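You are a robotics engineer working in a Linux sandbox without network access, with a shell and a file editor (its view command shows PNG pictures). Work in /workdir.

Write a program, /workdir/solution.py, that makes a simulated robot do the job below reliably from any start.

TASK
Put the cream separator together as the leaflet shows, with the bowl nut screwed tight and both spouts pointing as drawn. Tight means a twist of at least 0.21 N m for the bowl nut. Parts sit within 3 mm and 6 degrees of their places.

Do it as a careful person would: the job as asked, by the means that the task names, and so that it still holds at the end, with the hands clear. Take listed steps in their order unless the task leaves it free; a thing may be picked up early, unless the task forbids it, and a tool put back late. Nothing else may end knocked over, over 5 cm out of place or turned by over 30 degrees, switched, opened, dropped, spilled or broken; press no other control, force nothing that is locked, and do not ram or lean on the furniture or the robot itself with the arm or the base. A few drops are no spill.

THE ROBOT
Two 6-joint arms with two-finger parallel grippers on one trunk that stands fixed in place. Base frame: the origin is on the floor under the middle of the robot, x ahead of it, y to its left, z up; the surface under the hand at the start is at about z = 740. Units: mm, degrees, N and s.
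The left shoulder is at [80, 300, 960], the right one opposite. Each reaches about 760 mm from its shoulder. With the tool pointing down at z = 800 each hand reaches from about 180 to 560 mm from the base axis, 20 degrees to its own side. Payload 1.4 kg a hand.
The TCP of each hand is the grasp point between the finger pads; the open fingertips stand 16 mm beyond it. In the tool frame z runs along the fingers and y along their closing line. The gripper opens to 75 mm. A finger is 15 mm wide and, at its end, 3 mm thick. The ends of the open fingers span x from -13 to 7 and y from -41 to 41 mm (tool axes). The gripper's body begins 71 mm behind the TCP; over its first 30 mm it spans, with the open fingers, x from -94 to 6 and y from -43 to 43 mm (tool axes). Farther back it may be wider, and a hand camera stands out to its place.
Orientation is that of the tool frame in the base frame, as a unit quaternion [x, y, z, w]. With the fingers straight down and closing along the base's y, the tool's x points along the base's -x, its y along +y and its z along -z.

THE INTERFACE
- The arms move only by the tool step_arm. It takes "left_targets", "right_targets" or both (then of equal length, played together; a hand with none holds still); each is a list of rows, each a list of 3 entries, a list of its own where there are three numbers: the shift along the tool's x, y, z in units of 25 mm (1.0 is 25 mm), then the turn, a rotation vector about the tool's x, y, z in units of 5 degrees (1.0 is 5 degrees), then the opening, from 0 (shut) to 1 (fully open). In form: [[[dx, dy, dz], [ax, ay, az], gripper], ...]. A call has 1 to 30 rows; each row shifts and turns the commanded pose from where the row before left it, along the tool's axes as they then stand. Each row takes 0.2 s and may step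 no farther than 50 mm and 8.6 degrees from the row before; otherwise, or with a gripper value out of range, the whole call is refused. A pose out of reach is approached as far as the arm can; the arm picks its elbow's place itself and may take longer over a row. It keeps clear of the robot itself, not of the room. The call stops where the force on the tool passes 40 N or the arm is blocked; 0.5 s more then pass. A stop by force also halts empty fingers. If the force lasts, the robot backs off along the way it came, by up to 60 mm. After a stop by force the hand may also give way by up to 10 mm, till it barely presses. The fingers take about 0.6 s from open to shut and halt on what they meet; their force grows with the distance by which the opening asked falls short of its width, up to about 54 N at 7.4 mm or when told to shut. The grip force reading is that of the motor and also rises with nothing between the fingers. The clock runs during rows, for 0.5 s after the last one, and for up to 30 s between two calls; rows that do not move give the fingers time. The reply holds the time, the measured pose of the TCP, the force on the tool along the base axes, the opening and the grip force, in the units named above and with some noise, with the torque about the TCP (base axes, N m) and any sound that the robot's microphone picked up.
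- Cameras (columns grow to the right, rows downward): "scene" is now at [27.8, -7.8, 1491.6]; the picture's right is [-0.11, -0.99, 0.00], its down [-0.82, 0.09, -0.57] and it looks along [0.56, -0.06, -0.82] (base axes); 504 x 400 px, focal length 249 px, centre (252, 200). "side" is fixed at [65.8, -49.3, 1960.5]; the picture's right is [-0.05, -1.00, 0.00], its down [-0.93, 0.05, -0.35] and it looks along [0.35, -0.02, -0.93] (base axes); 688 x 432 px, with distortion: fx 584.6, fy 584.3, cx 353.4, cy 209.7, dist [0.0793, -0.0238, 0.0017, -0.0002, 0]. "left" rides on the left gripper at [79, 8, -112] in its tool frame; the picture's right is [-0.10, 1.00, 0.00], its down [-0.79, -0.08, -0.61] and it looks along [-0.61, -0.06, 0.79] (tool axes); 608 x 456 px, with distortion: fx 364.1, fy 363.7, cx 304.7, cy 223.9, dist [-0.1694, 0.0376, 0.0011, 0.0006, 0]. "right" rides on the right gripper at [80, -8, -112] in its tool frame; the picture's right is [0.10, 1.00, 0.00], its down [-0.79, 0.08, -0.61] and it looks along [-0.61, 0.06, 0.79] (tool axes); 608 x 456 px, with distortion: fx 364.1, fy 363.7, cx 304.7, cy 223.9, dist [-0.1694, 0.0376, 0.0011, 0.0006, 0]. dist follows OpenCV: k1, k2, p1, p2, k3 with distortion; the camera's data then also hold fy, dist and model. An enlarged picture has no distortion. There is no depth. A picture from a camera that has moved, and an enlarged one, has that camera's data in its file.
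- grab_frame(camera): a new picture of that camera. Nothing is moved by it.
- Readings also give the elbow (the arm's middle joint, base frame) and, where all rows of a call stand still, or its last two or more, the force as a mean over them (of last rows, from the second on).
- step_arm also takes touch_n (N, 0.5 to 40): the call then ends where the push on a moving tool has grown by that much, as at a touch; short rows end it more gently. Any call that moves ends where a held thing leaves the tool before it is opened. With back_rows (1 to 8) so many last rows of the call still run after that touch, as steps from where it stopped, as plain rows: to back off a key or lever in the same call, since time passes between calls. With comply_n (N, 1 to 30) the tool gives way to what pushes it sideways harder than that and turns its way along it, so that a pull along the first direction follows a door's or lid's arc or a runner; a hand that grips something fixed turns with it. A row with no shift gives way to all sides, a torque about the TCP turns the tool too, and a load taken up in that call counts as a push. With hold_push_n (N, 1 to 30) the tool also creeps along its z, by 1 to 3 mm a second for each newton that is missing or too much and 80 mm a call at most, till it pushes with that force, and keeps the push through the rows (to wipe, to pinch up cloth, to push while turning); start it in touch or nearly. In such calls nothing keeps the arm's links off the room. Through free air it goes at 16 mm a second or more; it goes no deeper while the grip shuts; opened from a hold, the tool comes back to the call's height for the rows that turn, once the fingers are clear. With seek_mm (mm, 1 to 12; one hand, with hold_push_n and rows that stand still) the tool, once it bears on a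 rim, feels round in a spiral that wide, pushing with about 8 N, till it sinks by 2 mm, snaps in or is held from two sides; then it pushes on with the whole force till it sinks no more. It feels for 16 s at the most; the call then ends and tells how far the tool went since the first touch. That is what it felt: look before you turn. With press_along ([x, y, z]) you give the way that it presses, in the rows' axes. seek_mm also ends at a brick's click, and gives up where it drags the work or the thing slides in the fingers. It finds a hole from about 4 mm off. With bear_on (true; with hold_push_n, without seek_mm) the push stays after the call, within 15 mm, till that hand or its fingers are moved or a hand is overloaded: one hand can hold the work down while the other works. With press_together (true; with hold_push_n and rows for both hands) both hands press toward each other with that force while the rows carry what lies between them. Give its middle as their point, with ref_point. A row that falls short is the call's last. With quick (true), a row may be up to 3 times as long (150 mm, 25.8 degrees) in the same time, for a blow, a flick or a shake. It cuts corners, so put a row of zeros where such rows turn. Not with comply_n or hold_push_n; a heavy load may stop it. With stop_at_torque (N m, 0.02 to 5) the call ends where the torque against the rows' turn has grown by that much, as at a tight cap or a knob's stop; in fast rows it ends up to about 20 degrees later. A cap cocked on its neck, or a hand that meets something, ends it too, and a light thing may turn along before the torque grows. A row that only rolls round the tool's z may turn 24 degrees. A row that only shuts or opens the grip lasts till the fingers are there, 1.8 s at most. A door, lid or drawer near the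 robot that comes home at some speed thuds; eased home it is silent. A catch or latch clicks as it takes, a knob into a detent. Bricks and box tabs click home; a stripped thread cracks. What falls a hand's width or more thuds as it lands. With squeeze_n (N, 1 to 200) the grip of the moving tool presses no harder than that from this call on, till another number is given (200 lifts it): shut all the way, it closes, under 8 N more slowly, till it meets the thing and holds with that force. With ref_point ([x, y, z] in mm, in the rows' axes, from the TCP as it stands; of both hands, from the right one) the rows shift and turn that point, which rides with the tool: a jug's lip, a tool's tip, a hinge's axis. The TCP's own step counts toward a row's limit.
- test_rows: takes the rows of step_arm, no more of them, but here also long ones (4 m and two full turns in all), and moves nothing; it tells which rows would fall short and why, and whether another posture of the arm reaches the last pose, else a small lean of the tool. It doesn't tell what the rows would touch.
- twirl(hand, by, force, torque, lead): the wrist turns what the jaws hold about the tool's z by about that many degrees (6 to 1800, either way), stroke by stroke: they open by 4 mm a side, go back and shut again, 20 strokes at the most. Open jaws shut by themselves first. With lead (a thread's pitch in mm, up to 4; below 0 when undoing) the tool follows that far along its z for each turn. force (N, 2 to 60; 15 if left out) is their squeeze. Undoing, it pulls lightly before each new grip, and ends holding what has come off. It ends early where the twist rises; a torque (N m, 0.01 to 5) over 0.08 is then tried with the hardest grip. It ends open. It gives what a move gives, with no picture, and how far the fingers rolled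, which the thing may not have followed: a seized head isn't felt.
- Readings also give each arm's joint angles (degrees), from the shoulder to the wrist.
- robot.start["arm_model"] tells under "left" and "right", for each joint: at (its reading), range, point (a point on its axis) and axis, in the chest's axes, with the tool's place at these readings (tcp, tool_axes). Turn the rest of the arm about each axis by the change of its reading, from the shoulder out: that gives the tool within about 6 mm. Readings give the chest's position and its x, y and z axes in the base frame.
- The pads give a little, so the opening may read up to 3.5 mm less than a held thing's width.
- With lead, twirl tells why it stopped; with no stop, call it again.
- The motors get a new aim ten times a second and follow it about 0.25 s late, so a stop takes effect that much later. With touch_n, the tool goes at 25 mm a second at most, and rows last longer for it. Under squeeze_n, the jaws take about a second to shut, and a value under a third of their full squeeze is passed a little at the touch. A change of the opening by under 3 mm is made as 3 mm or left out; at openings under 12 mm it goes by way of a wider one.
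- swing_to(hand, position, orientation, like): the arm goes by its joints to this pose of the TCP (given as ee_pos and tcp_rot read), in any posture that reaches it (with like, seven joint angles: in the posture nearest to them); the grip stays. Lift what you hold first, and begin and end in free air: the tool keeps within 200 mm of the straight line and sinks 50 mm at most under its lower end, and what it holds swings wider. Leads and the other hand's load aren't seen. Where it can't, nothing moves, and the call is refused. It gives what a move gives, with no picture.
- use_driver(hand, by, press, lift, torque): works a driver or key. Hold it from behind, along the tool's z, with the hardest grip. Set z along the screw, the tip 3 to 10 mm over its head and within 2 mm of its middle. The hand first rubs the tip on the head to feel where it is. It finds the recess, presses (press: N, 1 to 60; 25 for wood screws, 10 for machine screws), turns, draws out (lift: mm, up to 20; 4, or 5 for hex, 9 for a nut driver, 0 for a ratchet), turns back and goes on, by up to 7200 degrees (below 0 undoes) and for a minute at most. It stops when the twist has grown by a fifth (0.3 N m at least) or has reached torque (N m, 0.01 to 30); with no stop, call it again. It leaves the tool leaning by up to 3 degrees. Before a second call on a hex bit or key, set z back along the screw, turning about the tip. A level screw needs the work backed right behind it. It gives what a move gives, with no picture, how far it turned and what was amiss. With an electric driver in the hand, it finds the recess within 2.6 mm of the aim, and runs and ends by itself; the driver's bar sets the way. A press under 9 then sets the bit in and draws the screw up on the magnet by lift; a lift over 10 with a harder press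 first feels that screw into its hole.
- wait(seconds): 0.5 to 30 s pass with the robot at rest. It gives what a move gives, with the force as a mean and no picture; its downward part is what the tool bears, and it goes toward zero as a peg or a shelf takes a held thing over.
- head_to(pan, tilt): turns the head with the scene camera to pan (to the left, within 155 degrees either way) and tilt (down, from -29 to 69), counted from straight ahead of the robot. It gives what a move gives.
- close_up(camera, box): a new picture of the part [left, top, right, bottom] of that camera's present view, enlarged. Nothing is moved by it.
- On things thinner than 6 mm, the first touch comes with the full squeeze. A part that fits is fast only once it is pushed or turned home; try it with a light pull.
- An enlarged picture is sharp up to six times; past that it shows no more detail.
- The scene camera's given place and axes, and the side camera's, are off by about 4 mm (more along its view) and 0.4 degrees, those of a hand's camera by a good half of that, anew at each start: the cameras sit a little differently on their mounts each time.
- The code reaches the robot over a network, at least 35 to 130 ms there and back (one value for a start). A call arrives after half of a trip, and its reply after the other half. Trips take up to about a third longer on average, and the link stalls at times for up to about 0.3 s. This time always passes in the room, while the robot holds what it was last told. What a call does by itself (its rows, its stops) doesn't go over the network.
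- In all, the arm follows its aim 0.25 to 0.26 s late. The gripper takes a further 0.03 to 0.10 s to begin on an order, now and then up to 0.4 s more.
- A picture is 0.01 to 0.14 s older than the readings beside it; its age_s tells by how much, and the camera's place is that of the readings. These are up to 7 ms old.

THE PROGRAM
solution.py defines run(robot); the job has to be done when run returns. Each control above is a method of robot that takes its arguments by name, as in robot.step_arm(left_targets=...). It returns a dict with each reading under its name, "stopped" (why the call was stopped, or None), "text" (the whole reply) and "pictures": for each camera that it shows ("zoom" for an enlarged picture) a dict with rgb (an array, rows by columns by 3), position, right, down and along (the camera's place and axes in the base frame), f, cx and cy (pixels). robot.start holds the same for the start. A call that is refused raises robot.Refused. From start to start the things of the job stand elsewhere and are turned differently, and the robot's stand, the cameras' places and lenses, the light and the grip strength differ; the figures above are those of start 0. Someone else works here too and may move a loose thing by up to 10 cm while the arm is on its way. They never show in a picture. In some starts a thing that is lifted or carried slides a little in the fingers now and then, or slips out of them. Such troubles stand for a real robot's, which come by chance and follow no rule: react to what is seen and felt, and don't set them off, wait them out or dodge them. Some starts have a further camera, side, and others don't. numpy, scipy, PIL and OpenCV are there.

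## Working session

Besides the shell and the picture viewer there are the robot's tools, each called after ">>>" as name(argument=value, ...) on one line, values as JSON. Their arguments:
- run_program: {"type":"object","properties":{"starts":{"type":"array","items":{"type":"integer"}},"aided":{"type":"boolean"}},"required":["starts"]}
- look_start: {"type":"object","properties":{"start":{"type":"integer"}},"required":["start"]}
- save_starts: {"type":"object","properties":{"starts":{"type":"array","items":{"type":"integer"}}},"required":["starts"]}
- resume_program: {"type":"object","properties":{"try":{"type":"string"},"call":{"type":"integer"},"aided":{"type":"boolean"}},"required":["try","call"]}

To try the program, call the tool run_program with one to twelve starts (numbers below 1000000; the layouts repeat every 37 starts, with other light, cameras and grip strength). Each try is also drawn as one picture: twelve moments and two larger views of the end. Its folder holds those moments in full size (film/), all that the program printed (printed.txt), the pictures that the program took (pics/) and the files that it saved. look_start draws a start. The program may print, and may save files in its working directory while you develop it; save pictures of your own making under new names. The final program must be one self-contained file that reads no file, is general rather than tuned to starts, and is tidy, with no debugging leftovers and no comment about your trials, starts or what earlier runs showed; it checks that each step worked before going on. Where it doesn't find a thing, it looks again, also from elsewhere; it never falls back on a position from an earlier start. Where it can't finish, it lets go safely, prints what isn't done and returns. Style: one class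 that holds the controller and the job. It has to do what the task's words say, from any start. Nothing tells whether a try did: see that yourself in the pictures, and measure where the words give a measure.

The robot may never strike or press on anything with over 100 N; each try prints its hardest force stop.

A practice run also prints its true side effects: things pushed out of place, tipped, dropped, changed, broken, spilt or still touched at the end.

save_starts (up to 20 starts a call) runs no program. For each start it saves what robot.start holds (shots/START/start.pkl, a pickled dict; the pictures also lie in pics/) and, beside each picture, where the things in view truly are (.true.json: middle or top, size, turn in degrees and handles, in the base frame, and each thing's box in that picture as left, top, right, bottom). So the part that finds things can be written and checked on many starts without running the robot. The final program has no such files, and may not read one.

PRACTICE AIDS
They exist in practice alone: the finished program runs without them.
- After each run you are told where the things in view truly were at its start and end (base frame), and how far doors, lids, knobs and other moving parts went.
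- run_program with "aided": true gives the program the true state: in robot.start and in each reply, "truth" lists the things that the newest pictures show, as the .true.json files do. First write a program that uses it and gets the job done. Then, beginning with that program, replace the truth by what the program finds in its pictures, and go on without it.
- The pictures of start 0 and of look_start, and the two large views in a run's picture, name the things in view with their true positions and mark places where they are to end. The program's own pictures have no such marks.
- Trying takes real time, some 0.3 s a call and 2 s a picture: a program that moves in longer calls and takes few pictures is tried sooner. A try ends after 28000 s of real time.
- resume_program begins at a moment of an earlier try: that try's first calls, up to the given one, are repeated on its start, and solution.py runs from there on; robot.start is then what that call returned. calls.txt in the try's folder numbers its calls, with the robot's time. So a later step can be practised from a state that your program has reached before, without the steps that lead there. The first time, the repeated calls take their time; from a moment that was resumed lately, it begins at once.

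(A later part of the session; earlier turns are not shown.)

View /workdir/v/a.png

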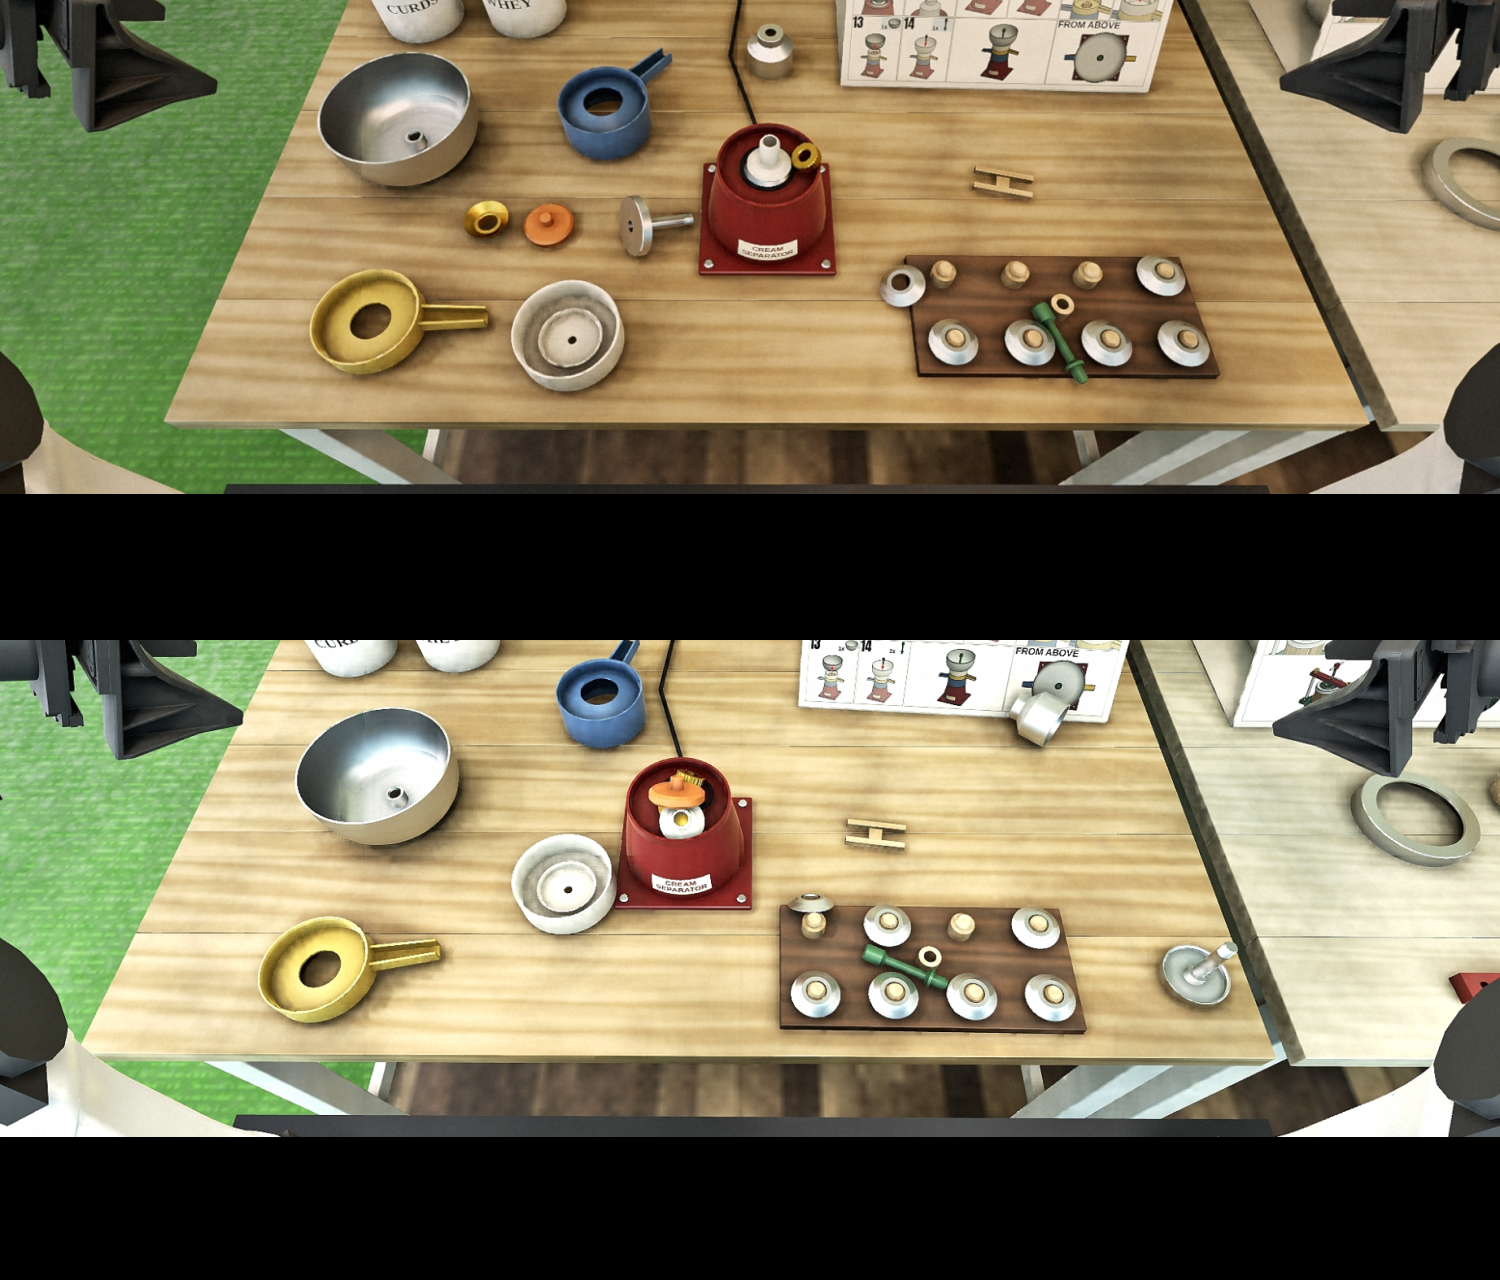

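```bash
cd /workdir; ls; wc -l src/*.py; ls dev; ls runs | tail -20; cat dev/mk.sh
```

```text
dev
mont.py
pics
runs
shots
solution.py
src
src_021
src_024
start0
t.py
v
  228 src/a_geo.py
  201 src/b_shapes.py
  125 src/c_pics.py
   63 src/d_parts.py
  251 src/e_see.py
  123 src/f_find.py
  155 src/g_move.py
  134 src/h_plan.py
  518 src/j_job.py
 1798 total
b.sh
ba.py
build.sh
c1.pkl
c19.pkl
c8.pkl
cal0.py
col.pkl
col.py
core0.py
corner.py
cups.py
dbg.py
dry.py
e1.py
e2.py
e3.py
e4.py
e5.py
e6.py
e7.py
e8.py
ed.py
feas.py
fitk.py
keep.pkl
kin.py
lay.pkl
lay.py
lie.py
ls.py
mk.sh
mot.py
off.py
prof.py
r1.py
r2.py
r3.py
r4.py
sfm.py
sfm_005_start0.pkl
sfm_005_start2.pkl
sfm_005_start3.pkl
slides.py
sol.py
stats_.py
sv.py
t.py
truth.pkl
tv0.pkl
tv2.pkl
tv3.pkl
util.py
x.npy
021_start17
021_start18
021_start20
021_start3
021_start5
021_start7
021_start9
022_start14
022_start9
023_start14
024_start20
024_start21
024_start22
024_start23
024_start25
024_start26
024_start3
024_start7
025_start1
025_start2
cd /workdir/dev; (cat ../src/[a-z]_*.py dbg.py; echo "RES=None;UPTO=99"; echo "$2"; cat $1) > ../solution.py; python -m pyflakes ../solution.py 2>/dev/null | head
```

```bash
cd /workdir; cat src/a_geo.py src/b_shapes.py src/c_pics.py src/d_parts.py
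```

```text
"""Put the cream separator together.

Both arms are calibrated from pictures of the parts. Each part is then measured,
gripped, measured again in the hand, lowered to its seat and checked there.
Units are mm, degrees, N and s; poses are 4 x 4 matrices in the base frame.
"""
from contextlib import suppress
from itertools import product
from types import SimpleNamespace as Record

import cv2
import numpy as np
from numpy.linalg import inv, norm
from scipy.spatial import ConvexHull
from scipy.spatial.transform import Rotation

# ------------------------------------------------------------------ geometry

UP = np.array([0.0, 0.0, 1.0])


def rot(vector):
    return cv2.Rodrigues(np.radians(np.asarray(vector, float)))[0]


def rotvec(matrix):
    return Rotation.from_matrix(matrix[:3, :3]).as_rotvec(degrees=True)


def pose(position=(0, 0, 0), turn=(0, 0, 0)):
    matrix = np.eye(4)
    matrix[:3, :3] = turn if np.ndim(turn) == 2 else rot(turn)
    matrix[:3, 3] = position
    return matrix


def nudge(change):
    """The pose of a six-vector: a turn, then a shift."""
    return pose(change[3:], change[:3])


def apply(matrix, points):
    return np.asarray(points) @ matrix[:3, :3].T + matrix[:3, 3]


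def raised(matrix, height):
    return pose(height * UP) @ matrix


def swung(matrix, centre, angle):
    """A pose turned about the vertical through a centre."""
    return pose(centre, angle * UP) @ pose(-np.asarray(centre)) @ matrix


def blend(start, end, share):
    turn = rot(share * rotvec(end @ inv(start))) @ start[:3, :3]
    return pose(start[:3, 3] + share * (end - start)[:3, 3], turn)


def straight(start, end, step):
    """Poses at most a step apart from one pose to another."""
    count = int(max(norm((end - start)[:3, 3]) / step, norm(rotvec(end @ inv(start))) / 5)) + 1
    return [blend(start, end, share) for share in np.linspace(0, 1, count + 1)]


def unit(vectors):
    return vectors / np.maximum(norm(vectors, axis=-1, keepdims=True), 1e-9)


def bearing(vector):
    return np.degrees(np.arctan2(vector[1], vector[0]))


def lean(matrix):
    return np.degrees(np.arccos(np.clip(matrix[2, 2], -1, 1)))


def unturned(matrix):
    """The pose with the same origin and z axis, but no turn about that axis."""
    return pose(matrix[:3, 3], unit(np.array([1e-8 - matrix[1, 2], matrix[0, 2], 0])) * lean(matrix))


def yaw(matrix):
    return bearing(unturned(matrix)[:3, :3].T @ matrix[:3, 0])


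def wrap(angle):
    return (angle + 180) % 360 - 180


def local_twists(matrix):
    """World twists (columns) of small turns and shifts along a pose's own axes."""
    axes = matrix[:3, :3].T
    spin = np.radians(axes)
    return np.block([[spin, np.cross(matrix[:3, 3], spin)], [np.zeros((3, 3)), axes]]).T


# ------------------------------------------------------------------ the arms

HANDS = ("left", "right")
OTHER = {"left": "right", "right": "left"}
SHOULDER = {"left": np.array([60.0, 300, 960]), "right": np.array([60.0, -300, 960])}
JOINT_SIGN = {"left": np.array([-1, 1, 1, 1, 1, 1]), "right": np.array([1, 1, 1, 1, -1, -1])}
JOINT_ZERO = np.array([0, 0, 90, 90, 90, 0])
JOINT_LOW = np.array([-140, -80, -84, -170, -80, -112])
JOINT_HIGH = np.array([140, 112, 80, -5, 80, 112])
STICTION = np.array([0.08, 0.55, 0.25, 0.15, 0.2, 0.15])
FLEX = np.array([0, 0.042, 0.035, 0.2, 0.45, 0.3])
STIFFNESS = np.radians([80, 80, 80, 10, 10, 10])
BACKLASH = np.array([-0.13, -0.03, 0, -0.015, -0.03, -0.03])
LINKS = [(0, 0, 0), (20, 0, 0), (0, 0, 264), (245, 0, 60), (0, 0, -74), (0, 0, 0)]
AXES = np.eye(3)[[2, 1, 1, 1, 0, 2]]
MASSES = np.array([0, 1.4, 1.0, 0.45, 0.4, 0.8])
MASS_CENTRES = np.array([(0, 0, 0), (0, 0, 130), (120, 0, 55), (0, 0, -50), (0, 0, -10), (-10, 0, -80)])
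FLANGE_TO_TOOL = pose((-44, 0, -166.3), (0, 180, 0))
MOUNT = {"left": pose((79.15, 7.35, -111.49), (-28.43, -31.35, 91.72)),
         "right": pose((79.5, -7.71, -112.14), (-30.57, -27.7, 81.08))}
# A parked hand is out of the head's view of the table, and its camera faces the base.
PARK = {"left": np.array([36.0, 5, -13, -10, -56, -81]), "right": np.array([-36.0, 5, -13, -10, 56, 81])}
SPAN = 75.0


def chain(hand, angles):
    """The frames of the six joints and of the tool."""
    frames = [pose(SHOULDER[hand])]
    for link, axis, angle in zip(LINKS, AXES, angles):
        frames.append(frames[-1] @ pose(link, axis * angle))
    return np.array(frames[1:] + [frames[-1] @ FLANGE_TO_TOOL])


def forward(hand, angles):
    return chain(hand, angles)[-1]


def inverse(hand, tool):
    """The elbow-up joint angles for a tool pose, or None beyond reach."""
    flange = tool @ inv(FLANGE_TO_TOOL)
    wrist = flange[:3, 3] - SHOULDER[hand]
    swing = bearing(wrist)
    turn = rot(-swing * UP) @ flange[:3, :3]
    pitch = np.arctan2(turn[0, 2], turn[2, 2])
    out, rise = norm(wrist[:2]) - 20 + 74 * np.sin(pitch), wrist[2] + 74 * np.cos(pitch)
    upper, fore, reach = 264, np.hypot(245, 60), np.hypot(out, rise)
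    if not 30 < reach < upper + fore - 0.2:
        return None
    lift = np.arctan2(out, rise) - np.arccos((upper**2 + reach**2 - fore**2) / (2 * upper * reach))
    elbow = np.arcsin((upper**2 + fore**2 - reach**2) / (2 * upper * fore)) + np.arctan2(60, 245)
    side, roll = -np.arcsin(np.clip(turn[1, 2], -1, 1)), np.arctan2(turn[1, 0], turn[1, 1])
    return np.r_[swing, np.degrees([lift, elbow, pitch - lift - elbow, side, roll])]


def joint_twists(frames):
    """World twists (columns) of one degree at each joint."""
    spin = np.radians(np.einsum("jab,jb->ja", frames[:6, :3, :3], AXES))
    return np.c_[spin, np.cross(frames[:6, :3, 3], spin)].T


def jacobian(frames, point):
    """Turn (degrees) and shift of a point on the tool for one degree at each joint."""
    twists = joint_twists(frames)
    return np.r_[np.degrees(twists[:3]), twists[3:] + np.cross(twists[:3].T, point).T]


def gravity(frames):
    """The torque of the arm's weight about each joint (N m)."""
    centres = np.einsum("jab,jb->ja", frames[:6, :3, :3], MASS_CENTRES) + frames[:6, :3, 3]
    twists = np.degrees(joint_twists(frames))
    rise = twists[5, :, None] + np.outer(twists[0], centres[:, 1]) - np.outer(twists[1], centres[:, 0])
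    return -9.81e-3 * np.triu(rise) @ MASSES


def read_joints(reply, hand):
    """Joint angles, refined by the finer reading of the tool's pose."""
    angles = (np.delete(reply[hand + "_joint angles"], 2) - JOINT_ZERO) * JOINT_SIGN[hand]
    tool = pose(reply[hand + "_ee_pos"], Rotation.from_quat(reply[hand + "_tcp_rot"]).as_matrix())
    frames = chain(hand, angles)
    error = np.r_[rotvec(tool @ inv(frames[-1])), (tool - frames[-1])[:3, 3]]
    slope = jacobian(frames, tool[:3, 3])
    weighted = slope.T / np.repeat([0.06, 0.08], 3) ** 2
    return angles + np.linalg.solve(weighted @ slope + np.eye(6) / 0.035**2, weighted @ error)


def room(angles):
    """How far the joints are from the ends of their working range."""
    return min((angles - JOINT_LOW).min(), (JOINT_HIGH - angles).min())


def spare_reach(angles):
    """How much farther the wrist could go from the shoulder."""
    return 516 * (1 - np.cos(np.radians(angles[2] + 76.2) / 2))


def lifted(hand, angles, height, stiffness):
    """A like posture with the tool at least so high, drawn in or, the less the stiffer, tipped up as needed."""
    tool, outward = forward(hand, angles), rot(angles[0] * UP)
    for pull, tip in sorted(product(range(0, 250, 30), range(0, 50, 8)), key=lambda pair: pair[0] + stiffness * pair[1]):
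        position = tool[:3, 3] + max(0, height - tool[2, 3]) * UP - pull * outward[:, 0]
        higher = inverse(hand, pose(position, rot(-tip * outward[:, 1]) @ tool[:3, :3]))
        if higher is not None and room(higher) > min(room(angles), 0) - 0.1:
            return higher
    return angles


def paced(hand, corners):
    """Postures one row apart along a polygon in joint space, starting and ending gently."""
    dense = np.vstack([np.linspace(a, b, 5, endpoint=False) for a, b in zip(corners, corners[1:])] + corners[-1:])
    tools = [forward(hand, angles) for angles in dense]
    time = np.cumsum([0] + [max(norm((b - a)[:3, 3]) / 34, norm(rotvec(inv(a) @ b)) / 7.5) for a, b in zip(tools, tools[1:])])
    count = int(time[-1]) + 3
    way = np.cumsum([0] + [min(3, i + 1, count - i) for i in range(count)] + [0])
    return np.array([np.interp(way / way[-1] * time[-1], time, joint) for joint in dense.T]).T


def hand_balls(hand, opening):
    """Balls (x, y, z, radius) that fill the fingers, the gripper's body and its camera."""
    balls = [(81, MOUNT[hand][1, 3], -115, 18), (50, 0, -122, 13), (22, 0, -122, 13), (-44, 0, -125, 45), (-44, 0, -166, 45)]
    balls += product((-76, -44, -12), (-27, 0, 27), [-86], [22])
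    for z in (14.5, 11, 7, 2, -4, -11, -19, -28, -39, -52, -64):
        half = np.interp(z, (-53, -13, 15), (12, 3.8, 1.5))
        back = np.interp(z, (-53, -18, 15), (-94, -38, -4.5))
        for x in np.linspace(back + half, 6.5 - half, int((6.5 - back) / (2.2 * half))):
            balls += [(x, side * (opening / 2 + half), z, half) for side in (1, -1)]
    return np.array(balls)


def slanted(position, heading, tilt):
    """The tool pointing down, with its tip swung out by a tilt toward a heading."""
    return pose(position, rot(heading * UP) @ rot((0, 180 - tilt, 0)))


# ------------------------------------------------------------------ shapes

TABLE = 740.0
PERCH = {"disc": 23, "neck": 23, "ring": 9, "plug": 16}
PEGS = np.array([(x, y, 0) for x in (-41, 41) for y in (123, 41, -41, -123)])
PARTS = ("bottom", "ring", "cone") + ("disc",) * 7 + ("neck", "hood", "nut", "milk", "cream", "chamber", "float", "tank", "plug")
SEARCH_ORDER = ("tank", "milk", "cream", "chamber", "float", "plug", "disc", "neck", "bottom", "hood", "cone", "ring", "nut")
FINGERS = {"finger+": 0.5, "finger-": -0.5}
POINTED = {"base": 16, "rest": 90, "milk": 180, "cream": 180}


def box(x, y, z):
    return np.array(list(product(x, y, z)), float)


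def polyline(*points):
    return list(zip(points, points[1:]))


def rectangle(x, y, z):
    return polyline((x[0], y[0], z), (x[1], y[0], z), (x[1], y[1], z), (x[0], y[1], z), (x[0], y[0], z))


def shape(colour, profile=(), smooth=(), lines=(), blocks=(), patches=()):
    """A turned profile (radius, height), with straight edges and convex blocks added.

    The profile runs anticlockwise; its corners listed in smooth show no edge.
    Patches are points on the blocks that show the colour too.
    """
    profile = np.array(profile, float).reshape(-1, 2)
    corners = np.vstack([np.c_[side * profile[:, 0], 0 * profile[:, 0], profile[:, 1]] for side in (1, -1)] + list(blocks))
    middle = (corners.min(0) + corners.max(0)) / 2
    return Record(colour=colour, profile=profile, smooth=smooth, lines=np.array(lines, float).reshape(-1, 2, 3),
                  blocks=blocks, hulls=[np.unique(ConvexHull(block).equations.round(5), axis=0) for block in blocks],
                  patches=np.reshape(patches, (-1, 3)), middle=middle, bound=norm(corners - middle, axis=1).max(),
                  radius=profile[:, 0].max(initial=0), height=corners[:, 2].max())


def cup(colour, height, inside, **extras):
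    """One of the parts that stack on the base's rim."""
    wall = [(47.8, 0), (49.6, 0), (52, 3.1), (52, 6.5), (56, 6.5), (56, height), (54.2, height), (52.4, height - 2.1)]
    return shape(colour, wall + inside + [(47.8, 0)], smooth=(0, 6), **extras)


def spout(colour, height, inside, root, tip):
    """A cup with a channel along x, given by the height of its underside at its root and tip."""
    def along(y, z):
        return np.r_[box([55], y, root + np.array(z)), box([122.3], y, tip + np.array(z))]

    lines = [along([side * y], [z]) for side in (1, -1) for y, z in ((9, 0), (9, 16), (6.8, 16))]
    lines += [box([122.3], [9 * side], (tip, tip + 16)) for side in (1, -1)]
    blocks = [along((-8.9, 8.9), (0.1, 2)), along((6.9, 8.9), (0.1, 15.9)), along((-6.9, -8.9), (0.1, 15.9))]
    patches = [np.linspace(*along([side * y], [z]), 8)[1:] for side in (1, -1) for y, z in ((9.2, 8), (6.6, 9), (2, 2.3))]
    return cup(colour, height, inside, lines=lines, blocks=blocks, patches=patches)


def finger(side):
    """A finger, with its pad in the plane y = 0."""
    mirror = np.array([1, side, 1])
    tip, waist = box((-4.5, 6.5), (0, 3.3), [15.8]), box((-33, 6.5), (1, 8.2), [-13])
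    knee, root = box((-62, 6.5), (2, 18.2), [-37]), box((-94, 6.5), (3, 25), (-53, -70))
    lines = [((6.5, 3.8, 12), (6.5, 7.6, -10)), ((6.5, 10.3, -18), (6.5, 21.95, -46)),
             ((-6.5, 0, 13), (-14, 0, 5)), ((-24, 0.55, -5), (-44, 2.05, -24))]
    return shape("black", lines=np.array(lines) * mirror,
                 blocks=[np.r_[a, b] * mirror for a, b in polyline(tip, waist, knee, root)])


SHAPES = {
    "base": shape("red", [(0, 0), (70, 7.6), (57, 100), (56.9, 111.5), (54, 111.6), (52.5, 109.5), (52.5, 99.5), (12, 99.6),
                          (12.2, 105.6), (6.4, 105.6), (6.5, 112.8), (3.3, 118.4), (0, 120)], smooth=(2,),
                  lines=rectangle((-79.7, 79.7), (-79.7, 79.7), 5.6), blocks=[box((-79, 79), (-79, 79), (0, 5))]),
    "bottom": shape("steel", [(0, 0), (34.9, 0.1), (35.1, 10.3), (33.5, 10.2), (31.9, 8.7), (31.8, 4.5), (10.9, 4.4), (10.9, 16.4),
                              (7, 16.5), (7, 77), (5.4, 79.5), (0, 79.5)], smooth=(3,)),
    "ring": shape("black", [(27.2, 0), (30.3, 0), (30.9, 0.6), (31, 3.2), (30.3, 4), (27.2, 4), (26.5, 3.3), (26.5, 0.6), (27.2, 0)],
                  smooth=(0, 1, 4, 5, 8)),
    "cone": shape("white", [(22, 0), (24.25, 0.3), (15.1, 8), (10.6, 8), (10.6, 32.5), (8.3, 38.5), (7.3, 38.4), (7.4, 6), (22, 0)],
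                  smooth=(0, 2, 5, 7, 8)),
    "disc": shape("steel", [(24, 0), (26, 0.6), (15.4, 9.8), (10.9, 9.8), (10.9, 8), (15, 8), (24, 0)], smooth=(0, 4, 5, 6)),
    "neck": shape("brass", [(24, 0), (26, 0.6), (15.4, 9.8), (13.5, 9.8), (13.6, 20.6), (10.9, 20.6), (10.8, 8), (15, 8), (24, 0)],
                  smooth=(0, 7, 8)),
    "hood": shape("steel", [(29, 0), (31.3, 0.2), (31.4, 34.3), (17.5, 46.7), (17.6, 58), (7.3, 58.4), (7.3, 55), (15, 55), (15, 45),
                            (29, 33), (29, 0)], smooth=(0, 6, 7, 8, 9, 10)),
    "nut": shape("brass", [(7.2, 0), (15.7, 0.3), (15.9, 10.5), (14.9, 11.6), (7.2, 11.6), (7.2, 0)], smooth=(0, 5)),
    "milk": spout("blue", 58.5, [(52.6, 41), (24.5, 54.6), (25, 51.7), (48, 40.3)], 38, 31.2),
    "cream": spout("yellow", 33.5, [(52.6, 14.5), (21.7, 19.5), (21.8, 17), (48, 13)], 12, 3.1),
    "chamber": cup("white", 42.6, [(52.6, 9.3), (34, 9.3), (34, 18.5), (31, 18.5), (31, 9.3), (4.3, 9.3), (4.5, 6.5), (48, 6.5)]),
    "float": shape("orange", [(0, 0), (26.4, 0), (29, 2.6), (29, 9.6), (26, 12.6), (7, 12.6), (7, 24.6), (5.5, 26.1), (0, 26.1)]),
    "tank": shape("steel", [(47.8, 0), (49.6, 0), (52, 3.1), (52, 6.5), (56.2, 6.5), (65.3, 12), (74.2, 21), (80.8, 33), (85, 48),
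                            (86.5, 63), (86.6, 82), (87.7, 82.2), (87.8, 84), (85.3, 84), (84.5, 63), (79, 34), (66, 14.5), (56, 9),
< truncated lines 320-322 >
...: shape("green", [(0, 0), (3.5, 0), (5.5, 4), (5.5, 17), (10, 17), (10, 18.8), (4.4, 22.9), (4.5, 67.4), (9, 71.5),
                            (9, 89.5), (0, 90)]),
    "rack": shape(None, [(12, 12), (12, 34), (6.5, 34), (6.5, 12)],
                  blocks=[box((-80, 80), (-162, 162), (0, 12))] + [peg + box((-6, 6), (-6, 6), (12, 37)) for peg in PEGS]),
    "rest": shape(None, lines=rectangle((-37, 37), (9, 16), 9) + rectangle((-37, 37), (-16, -9), 9),
                  blocks=[box((-37, 37), (-16, 16), (0, 8.8))]),
    "finger+": finger(1),
    "finger-": finger(-1),
    "stand": shape(None, blocks=[box((-100, 169), (-429, 429), (700, 854))]),
    "shoulder": shape(None, [(0, -200), (88, -200), (88, 75), (0, 75)]),
    "palm": shape(None, blocks=[box((-94, 6.5), (-43, 43), (-64, -200))]),
}


def attitudes(kind):
    """Turns that cover all the ways in which a kind of part can lie."""
    return [rot(tip * rot(direction * UP)[:, 1]) @ rot(spin * UP)
            for tip in range(0, 91 if kind in ("ring", "nut") else 181, 15)
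            for direction in np.linspace(0, 360, int(23 * np.sin(np.radians(tip))) + 1, endpoint=False)
            for spin in range(0, 360, 20 if kind in POINTED else 360)]


def tipped(form, ground, heading, tip):
    """The pose of a shape over a spot on the ground that it touches, tipped toward a heading."""
    turn = rot(tip * rot(heading * UP)[:, 1])
    lowest = (form.profile @ (-norm(turn[:2, 2]), turn[2, 2])).min()
    return pose(ground - np.r_[form.middle[2] * turn[:2, 2], lowest], turn)


def safe_tip(form):
    """How far a shape may be tipped and yet surely fall back on its foot."""
    return np.degrees(np.arctan2(form.profile[1, 0], surface(form, 100)[:, 2].mean())) - 18


def outline(form, eye, step):
    """Points, tangents and surface normals along a shape's edges and its silhouette from an eye."""
    rows = [np.zeros((0, 9))]
    sides = np.diff(form.profile, axis=0)
    normals = unit(sides[:, ::-1] * (1, -1))
    facing = np.arctan2(eye[1], eye[0])

    def turned(angle, *sections):
        return [np.c_[r * np.cos(angle), r * np.sin(angle), z + 0 * angle] for r, z in sections]

    for i, corner in enumerate(form.profile):
        if corner[0] > 1 and i not in form.smooth:
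            angle = facing + np.linspace(0, 2 * np.pi, int(np.clip(2 * np.pi * corner[0] / step, 10, 120)), endpoint=False)
            point, normal = turned(angle, corner, unit(normals[max(i - 1, 0):i + 1].sum(0)))
            rows.append(np.c_[point, -np.sin(angle), np.cos(angle), 0 * angle, normal])
    for corner, side, normal in zip(form.profile, sides, normals):
        if normal[0] > 0.01 and norm(side) > 2.5:
            cosine = (corner[0] - normal[1] * (eye[2] - corner[1]) / normal[0]) / max(norm(eye[:2]), 1e-6)
            if abs(cosine) < 1:
                count = int(max(1, 1.5 * norm(side) / step))
                section = corner + np.outer(np.tile(np.arange(count) + 0.5, 2) / count, side)
                angle = facing + np.arccos(cosine) * np.repeat((1, -1), count)
                rows.append(np.hstack(turned(angle, section.T, unit(side), normal)))
    for start, end in form.lines:
        count = int(max(1, norm(end - start) / step))
        point = start + np.outer((np.arange(count) + 0.5) / count, end - start)
        rows.append(np.c_[point, np.tile(unit(end - start), (count, 1)), 15 * unit(eye - point)])
    return np.split(np.vstack(rows), 3, axis=1)


def surface(form, count):
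    """Points spread evenly over the turned surface, just outside it."""
    sides = np.diff(form.profile, axis=0)
    area = np.r_[0, np.cumsum(norm(sides, axis=1) * (form.profile[1:, 0] + form.profile[:-1, 0]))]
    along = np.interp((np.arange(count) + 0.5) / count * area[-1], area, np.arange(len(area)))
    index = along.astype(int)
    r, z = (form.profile[index] + sides[index] * (along % 1)[:, None] + 0.2 * unit(sides[index, ::-1] * (1, -1))).T
    angle = 2.39996 * np.arange(count)
    return np.r_[np.c_[r * np.cos(angle), r * np.sin(angle), z], form.patches]


def hides(form, eye, points):
    """Which points a shape hides from an eye, all in the shape's frame."""
    hidden = np.zeros(len(points), bool)
    rays = unit(eye - points)
    near = np.flatnonzero(norm(np.cross(form.middle - points, rays), axis=1) < form.bound + 1)
    if len(near) and len(form.profile):
        (px, py, pz), (dx, dy, dz) = points[near].T[..., None], rays[near].T[..., None]
        (r0, z0), (dr, rise) = form.profile[:-1].T, np.diff(form.profile, axis=0).T
        rise = np.where(abs(rise) < 0.01, 0.01, rise)
        radius, growth = r0 + dr / rise * (pz - z0), dr / rise * dz
        a, b, c = dx**2 + dy**2 - growth**2, px * dx + py * dy - radius * growth, px**2 + py**2 - radius**2
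        square = b * b - a * c
        for sign in (1, -1):
            way = (sign * np.sqrt(abs(square)) - b) / (a + 1e-12)
            hidden[near] |= ((square > 0) & (way > 0.05) & (abs((pz + way * dz - z0) / rise - 0.5) <= 0.5)
                             & (way < norm(eye - points[near], axis=1)[:, None])).any(1)
    for hull in form.hulls if len(near) else ():
        here, there = points[near] @ hull[:, :3].T + hull[:, 3], hull[:, :3] @ eye + hull[:, 3]
        way = here / (here - there + 1e-12)
        hidden[near] |= np.where(here > there, way, 0).max(1, initial=0) < np.where(here < there, way, 1).min(1, initial=1)
    return hidden


def distance(form, points):
    """The distance of points from a shape's surface; at its blocks a lower bound."""
    gaps = [(points @ hull[:, :3].T + hull[:, 3]).max(1) for hull in form.hulls]
    if len(form.profile):
        (r0, z0), (dr, dz) = form.profile[:-1].T, np.diff(form.profile, axis=0).T
        r, z = np.hypot(points[:, :1], points[:, 1:2]) - r0, points[:, 2:] - z0
        share = np.clip((r * dr + z * dz) / (dr**2 + dz**2), 0, 1)
        inside = (((z >= 0) != (z >= dz)) & ((z * dr - r * dz) * dz > 0)).sum(1) % 2
        gaps.append(np.hypot(r - share * dr, z - share * dz).min(1) * (1 - 2 * inside))
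    return np.min(gaps, axis=0)


# ------------------------------------------------------------------ pictures

# Brightness, redness and yellowness against the table's wood: the middle and the spread.
COLOURS = {
    "red": ((-0.85, 0.68, 0.17), (0.9, 0.37, 0.35)),
    "orange": ((-0.2, 0.36, 0.4), (0.7, 0.24, 0.45)),
    "yellow": ((-0.3, 0.0, 0.42), (0.8, 0.14, 0.33)),
    "brass": ((-0.45, 0.12, 0.7), (1.0, 0.27, 0.55)),
    "green": ((-0.55, -0.48, -0.17), (0.8, 0.33, 0.33)),
    "blue": ((-0.7, -0.42, -0.78), (1.1, 0.33, 0.45)),
    "white": ((0.15, -0.11, -0.29), (0.75, 0.13, 0.22)),
    "steel": ((0.0, -0.13, -0.32), (1.0, 0.16, 0.29)),
    "black": ((-1.5, 0.0, -0.05), (0.95, 0.3, 0.5)),
}
EDGE_BIAS = 0.2


def unknown(spread):
    """Quantities to be estimated, with their prior spread about zero."""
    return Record(value=np.zeros(len(spread)), spread=np.maximum(spread, 1e-3))


def locate(thing, place, spread=(0,) * 6, pivot=None):
    """Take a thing to have a pose, within a spread of turns about a pivot and of shifts."""
    thing.pivot = pose(place[:3, 3] if pivot is None else pivot)
    thing.change, thing.offset = unknown(spread), inv(thing.pivot) @ place
    return thing


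def body(kind, place, spread=(0,) * 6, hand=None):
    """A thing of a kind; in a hand, its pose counts from the tool."""
    return locate(Record(kind=kind, form=SHAPES[kind], way=HANDLING.get(kind), hand=hand), place, spread)


def placed(thing):
    return thing.pivot @ nudge(thing.change.value) @ thing.offset


def spot(thing):
    return placed(thing)[:3, 3]


def without(things, *others):
    return [thing for thing in things if not any(thing is other for other in others)]


def grid(*ranges):
    return np.stack(np.meshgrid(*ranges, indexing="ij"), -1).reshape(-1, len(ranges)).astype(float)


def steps(reach, step):
    return np.arange(-int(reach / step), int(reach / step) + 1) * step


def project(lens, points):
    depth = np.maximum(points[..., 2], 1)
    x, y = points[..., 0] / depth, points[..., 1] / depth
    if lens.get("dist") is not None:
        k1, k2, p1, p2, k3 = map(float, lens["dist"])
        square = np.minimum(x * x + y * y, 2)
        gain = 1 + square * (k1 + square * (k2 + square * k3)) + 2 * p1 * y + 2 * p2 * x
        x, y = x * gain + p2 * square, y * gain + p1 * square
    return np.stack([x * lens["f"] + lens["cx"] - 0.5, y * lens.get("fy", lens["f"]) + lens["cy"] - 0.5], -1)


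def in_picture(lens, points, border=4):
    pixels = project(lens, points)
    size = np.array(lens["rgb"].shape[1::-1])
    return (points[..., 2] > 30) & (pixels > border).all(-1) & (pixels < size - 1 - border).all(-1)


def across(lens, to_camera, points, tangents):
    """The pixels of edge points and the edges' normals in the picture."""
    pixels = project(lens, apply(to_camera, points))
    along = unit(project(lens, apply(to_camera, points + 0.01 * tangents)) - pixels)
    return pixels, along[:, ::-1] * (1, -1)


def sample(image, pixels):
    pixels = pixels.astype(np.float32, copy=False)
    return np.concatenate([cv2.remap(image, pixels[i:i + 30000], None, cv2.INTER_LINEAR) for i in range(0, len(pixels), 30000)])


def tones(rgb, floor=60):
    """Logarithmic brightness, redness and yellowness; the floor damps the grain of dark pixels."""
    logs = cv2.GaussianBlur(rgb + np.float32(floor), (0, 0), 0.7)
    return cv2.transform(np.log(logs, out=logs), np.array([[1 / 3, 1 / 3, 1 / 3], [1, -1, 0], [0.5, 0.5, -1]]))


def edge_field(rgb, blur):
    """Edge strength and direction, as a vector at twice the edge's angle."""
    field, power = np.zeros((*rgb.shape[:2], 2), np.float32), 0.12**2
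    for channel in cv2.split(tones(rgb)):
        gx, gy = (cv2.Sobel(channel, -1, *order, scale=0.25) for order in ((1, 0), (0, 1)))
        field[..., 0] += gx * gx - gy * gy
        field[..., 1] += 2 * gx * gy
        power += gx * gx + gy * gy
    field *= float(np.hypot(1, 0.7 * blur)) / power[..., None]
    return cv2.GaussianBlur(field, (0, 0), blur)


def colour_field(rgb, colour, wood, near):
    """How well each pixel fits a colour. Near by, exposure and shading vary more."""
    middle, spread = np.array(COLOURS[colour])
    spread *= (2, 1.25, 1.25) if near else 1
    excess = cv2.transform(tones(rgb, 12), np.c_[np.diag(1 / spread), -(middle + wood) / spread])
    return 1 / (1 + np.einsum("ijk,ijk->ij", excess, excess) ** 3)


def find_edges(image, pixels, normals, reach):
    """The offsets and strengths of the four strongest edges along each normal."""
    line = np.arange(-reach - 2, reach + 3)
    spots = pixels[:, None] + line[:, None] * normals[:, None]
    limit = np.array(image.shape[1::-1]) - 1
    strip = np.array([sample(image, np.clip(spots + k * normals[:, None, ::-1] * (1, -1), 0, limit)) for k in range(-2, 3)])
    mean = strip.mean(0)
    slope = norm(mean[:, 2:] - mean[:, :-2], axis=2)
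    crossing = norm(strip[3] - strip[1], axis=2)[:, 2:-2]
    before, here, after = slope[:, :-2], slope[:, 1:-1], slope[:, 2:]
    peak = (here > before) & (here >= after) & (here > 0.035) & (crossing < 0.6 * here + 0.02)
    offset = line[2:-2] + peak * 0.5 * (before - after) / np.minimum(before - 2 * here + after, -1e-9)
    best = np.argsort(-here * peak, axis=1)[:, :4]
    return np.take_along_axis(offset, best, 1), np.take_along_axis(here * peak, best, 1)


# ------------------------------------------------------------------ handling


def handling(kind, height, point, width, opening, force, seat, caught, stops,
             wall=0.0, drop=0.0, tilts=(15, 70), twist=0, play=0.0, heading=None):
    """How a part is taken and fitted.

    It is gripped at a height over its foot, with a point of the tool, across its axis or on
    a wall at that radius. Its foot pauses at the stops, stays on the stack once it is caught,
    and is let go a drop above its seat; these heights count from the table. Fitting may take
    a twist and leaves some play. A heading counts from the base's.
    """
    return Record(**locals())


HANDLING = {way.kind: way for way in (
    handling("bottom", 34, (1, 0, 8), 14, 42, 200, 106, 115, [126], twist=65),
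    handling("ring", 2, (2, 0, 12), 4, 15, 10, 110.5, 126, [192, 131], wall=29.6, drop=11, tilts=(10, 45)),
    handling("cone", 20, (0, 0, 8), 21, 45, 25, 122.8, 140, [188]),
    handling("disc", 1, (2, 0, 10), 52, 66, 18, 124, 157, [188, 160], drop=3, tilts=(5, 45)),
    handling("neck", 17.5, (2, 0, 10), 27, 45, 18, 144.6, 157, [188, 160], tilts=(5, 55)),
    handling("hood", 53.5, (2, 0, 9), 35, 55, 30, 114.8, 128, [190, 138]),
    handling("nut", 7.5, (3, 0, 11), 32, 48, 14, 185, 186.2, [194, 192], tilts=(5, 45), twist=70),
    handling("milk", 53.5, (0, 0, 10), 4, 17, 200, 105, 110, [192, 119], wall=54.3, play=0.7, heading=90),
    handling("cream", 27, (0, 0, 8), 4, 18, 200, 157, 162, [192, 171], wall=54.3, play=0.9, heading=-90),
    handling("chamber", 33, (-1, 0, 7), 4, 20, 200, 184, 189, [198], wall=54.3, play=1.1),
    handling("float", 20.5, (2, 0, 10), 14, 34, 20, 193.8, 200, [232, 210], tilts=(5, 55), play=1.5),
    handling("tank", 71, (-3, 0, 3), 4, 22, 200, 220, 225, [260, 234], wall=86.5, play=1.5),
    handling("plug", 81, (1, 0, 8), 18, 38, 25, 229.6, 244.5, [260, 255], drop=10.5, play=1.5),
)}
# Where a part that lies upside down is gripped across its whole width.
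RIMS = {"cone": 1, "neck": 1, "hood": 12, "float": 5}
PITCH = 2.0
NUT_TRAVEL = 11.3
TIGHT = 0.38
# Shifting a part in a figure of eight, unlike in a circle, leaves the one below it unturned.
WIGGLE = [rot(angle * UP)[:, 0] for angle in (60, 0, -60, 120, 180, 240)]


def sunk(way, tool):
    """How far the fingertips, the fingers' roots or the camera would reach into the table."""
    corners = np.r_[box((-4.5, 6.5), (-way.width / 2, way.width / 2), [15]), box([-97], (-43, 43), [-50]), [(99, 0, -99)]]
    return max(0, TABLE - apply(tool, corners)[:, 2].min())


def grasp(way, place, heading, tilt, side=0):
    """The tool's pose for gripping a part; heading and tilt count as if the part stood upright."""
    return unturned(place) @ slanted(way.height * UP, heading, tilt) @ pose((0, side * way.wall, 0) - np.array(way.point))


def approach(way, tool, steep=False):
    """The tool's poses for a look at a part, just above it, and in its grasp as far as the table allows."""
    tool = raised(tool, sunk(way, tool))
    above = raised(tool, min(SHAPES[way.kind].height - way.height + 17, 36))
    return raised(above, 25) if steep else above @ pose((0, 0, -45)), above, tool


def delivery(way, tool, foot, fitting):
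    """The tool's poses for bringing a part to a foot, working it there and drawing back."""
    twisted = [swung(tool, foot, -way.twist)] if fitting and way.twist else []
    return [raised(tool, TABLE + way.stops[0] + 10 - foot[2] if fitting else 40), *twisted, *approach(way, tool)]
```

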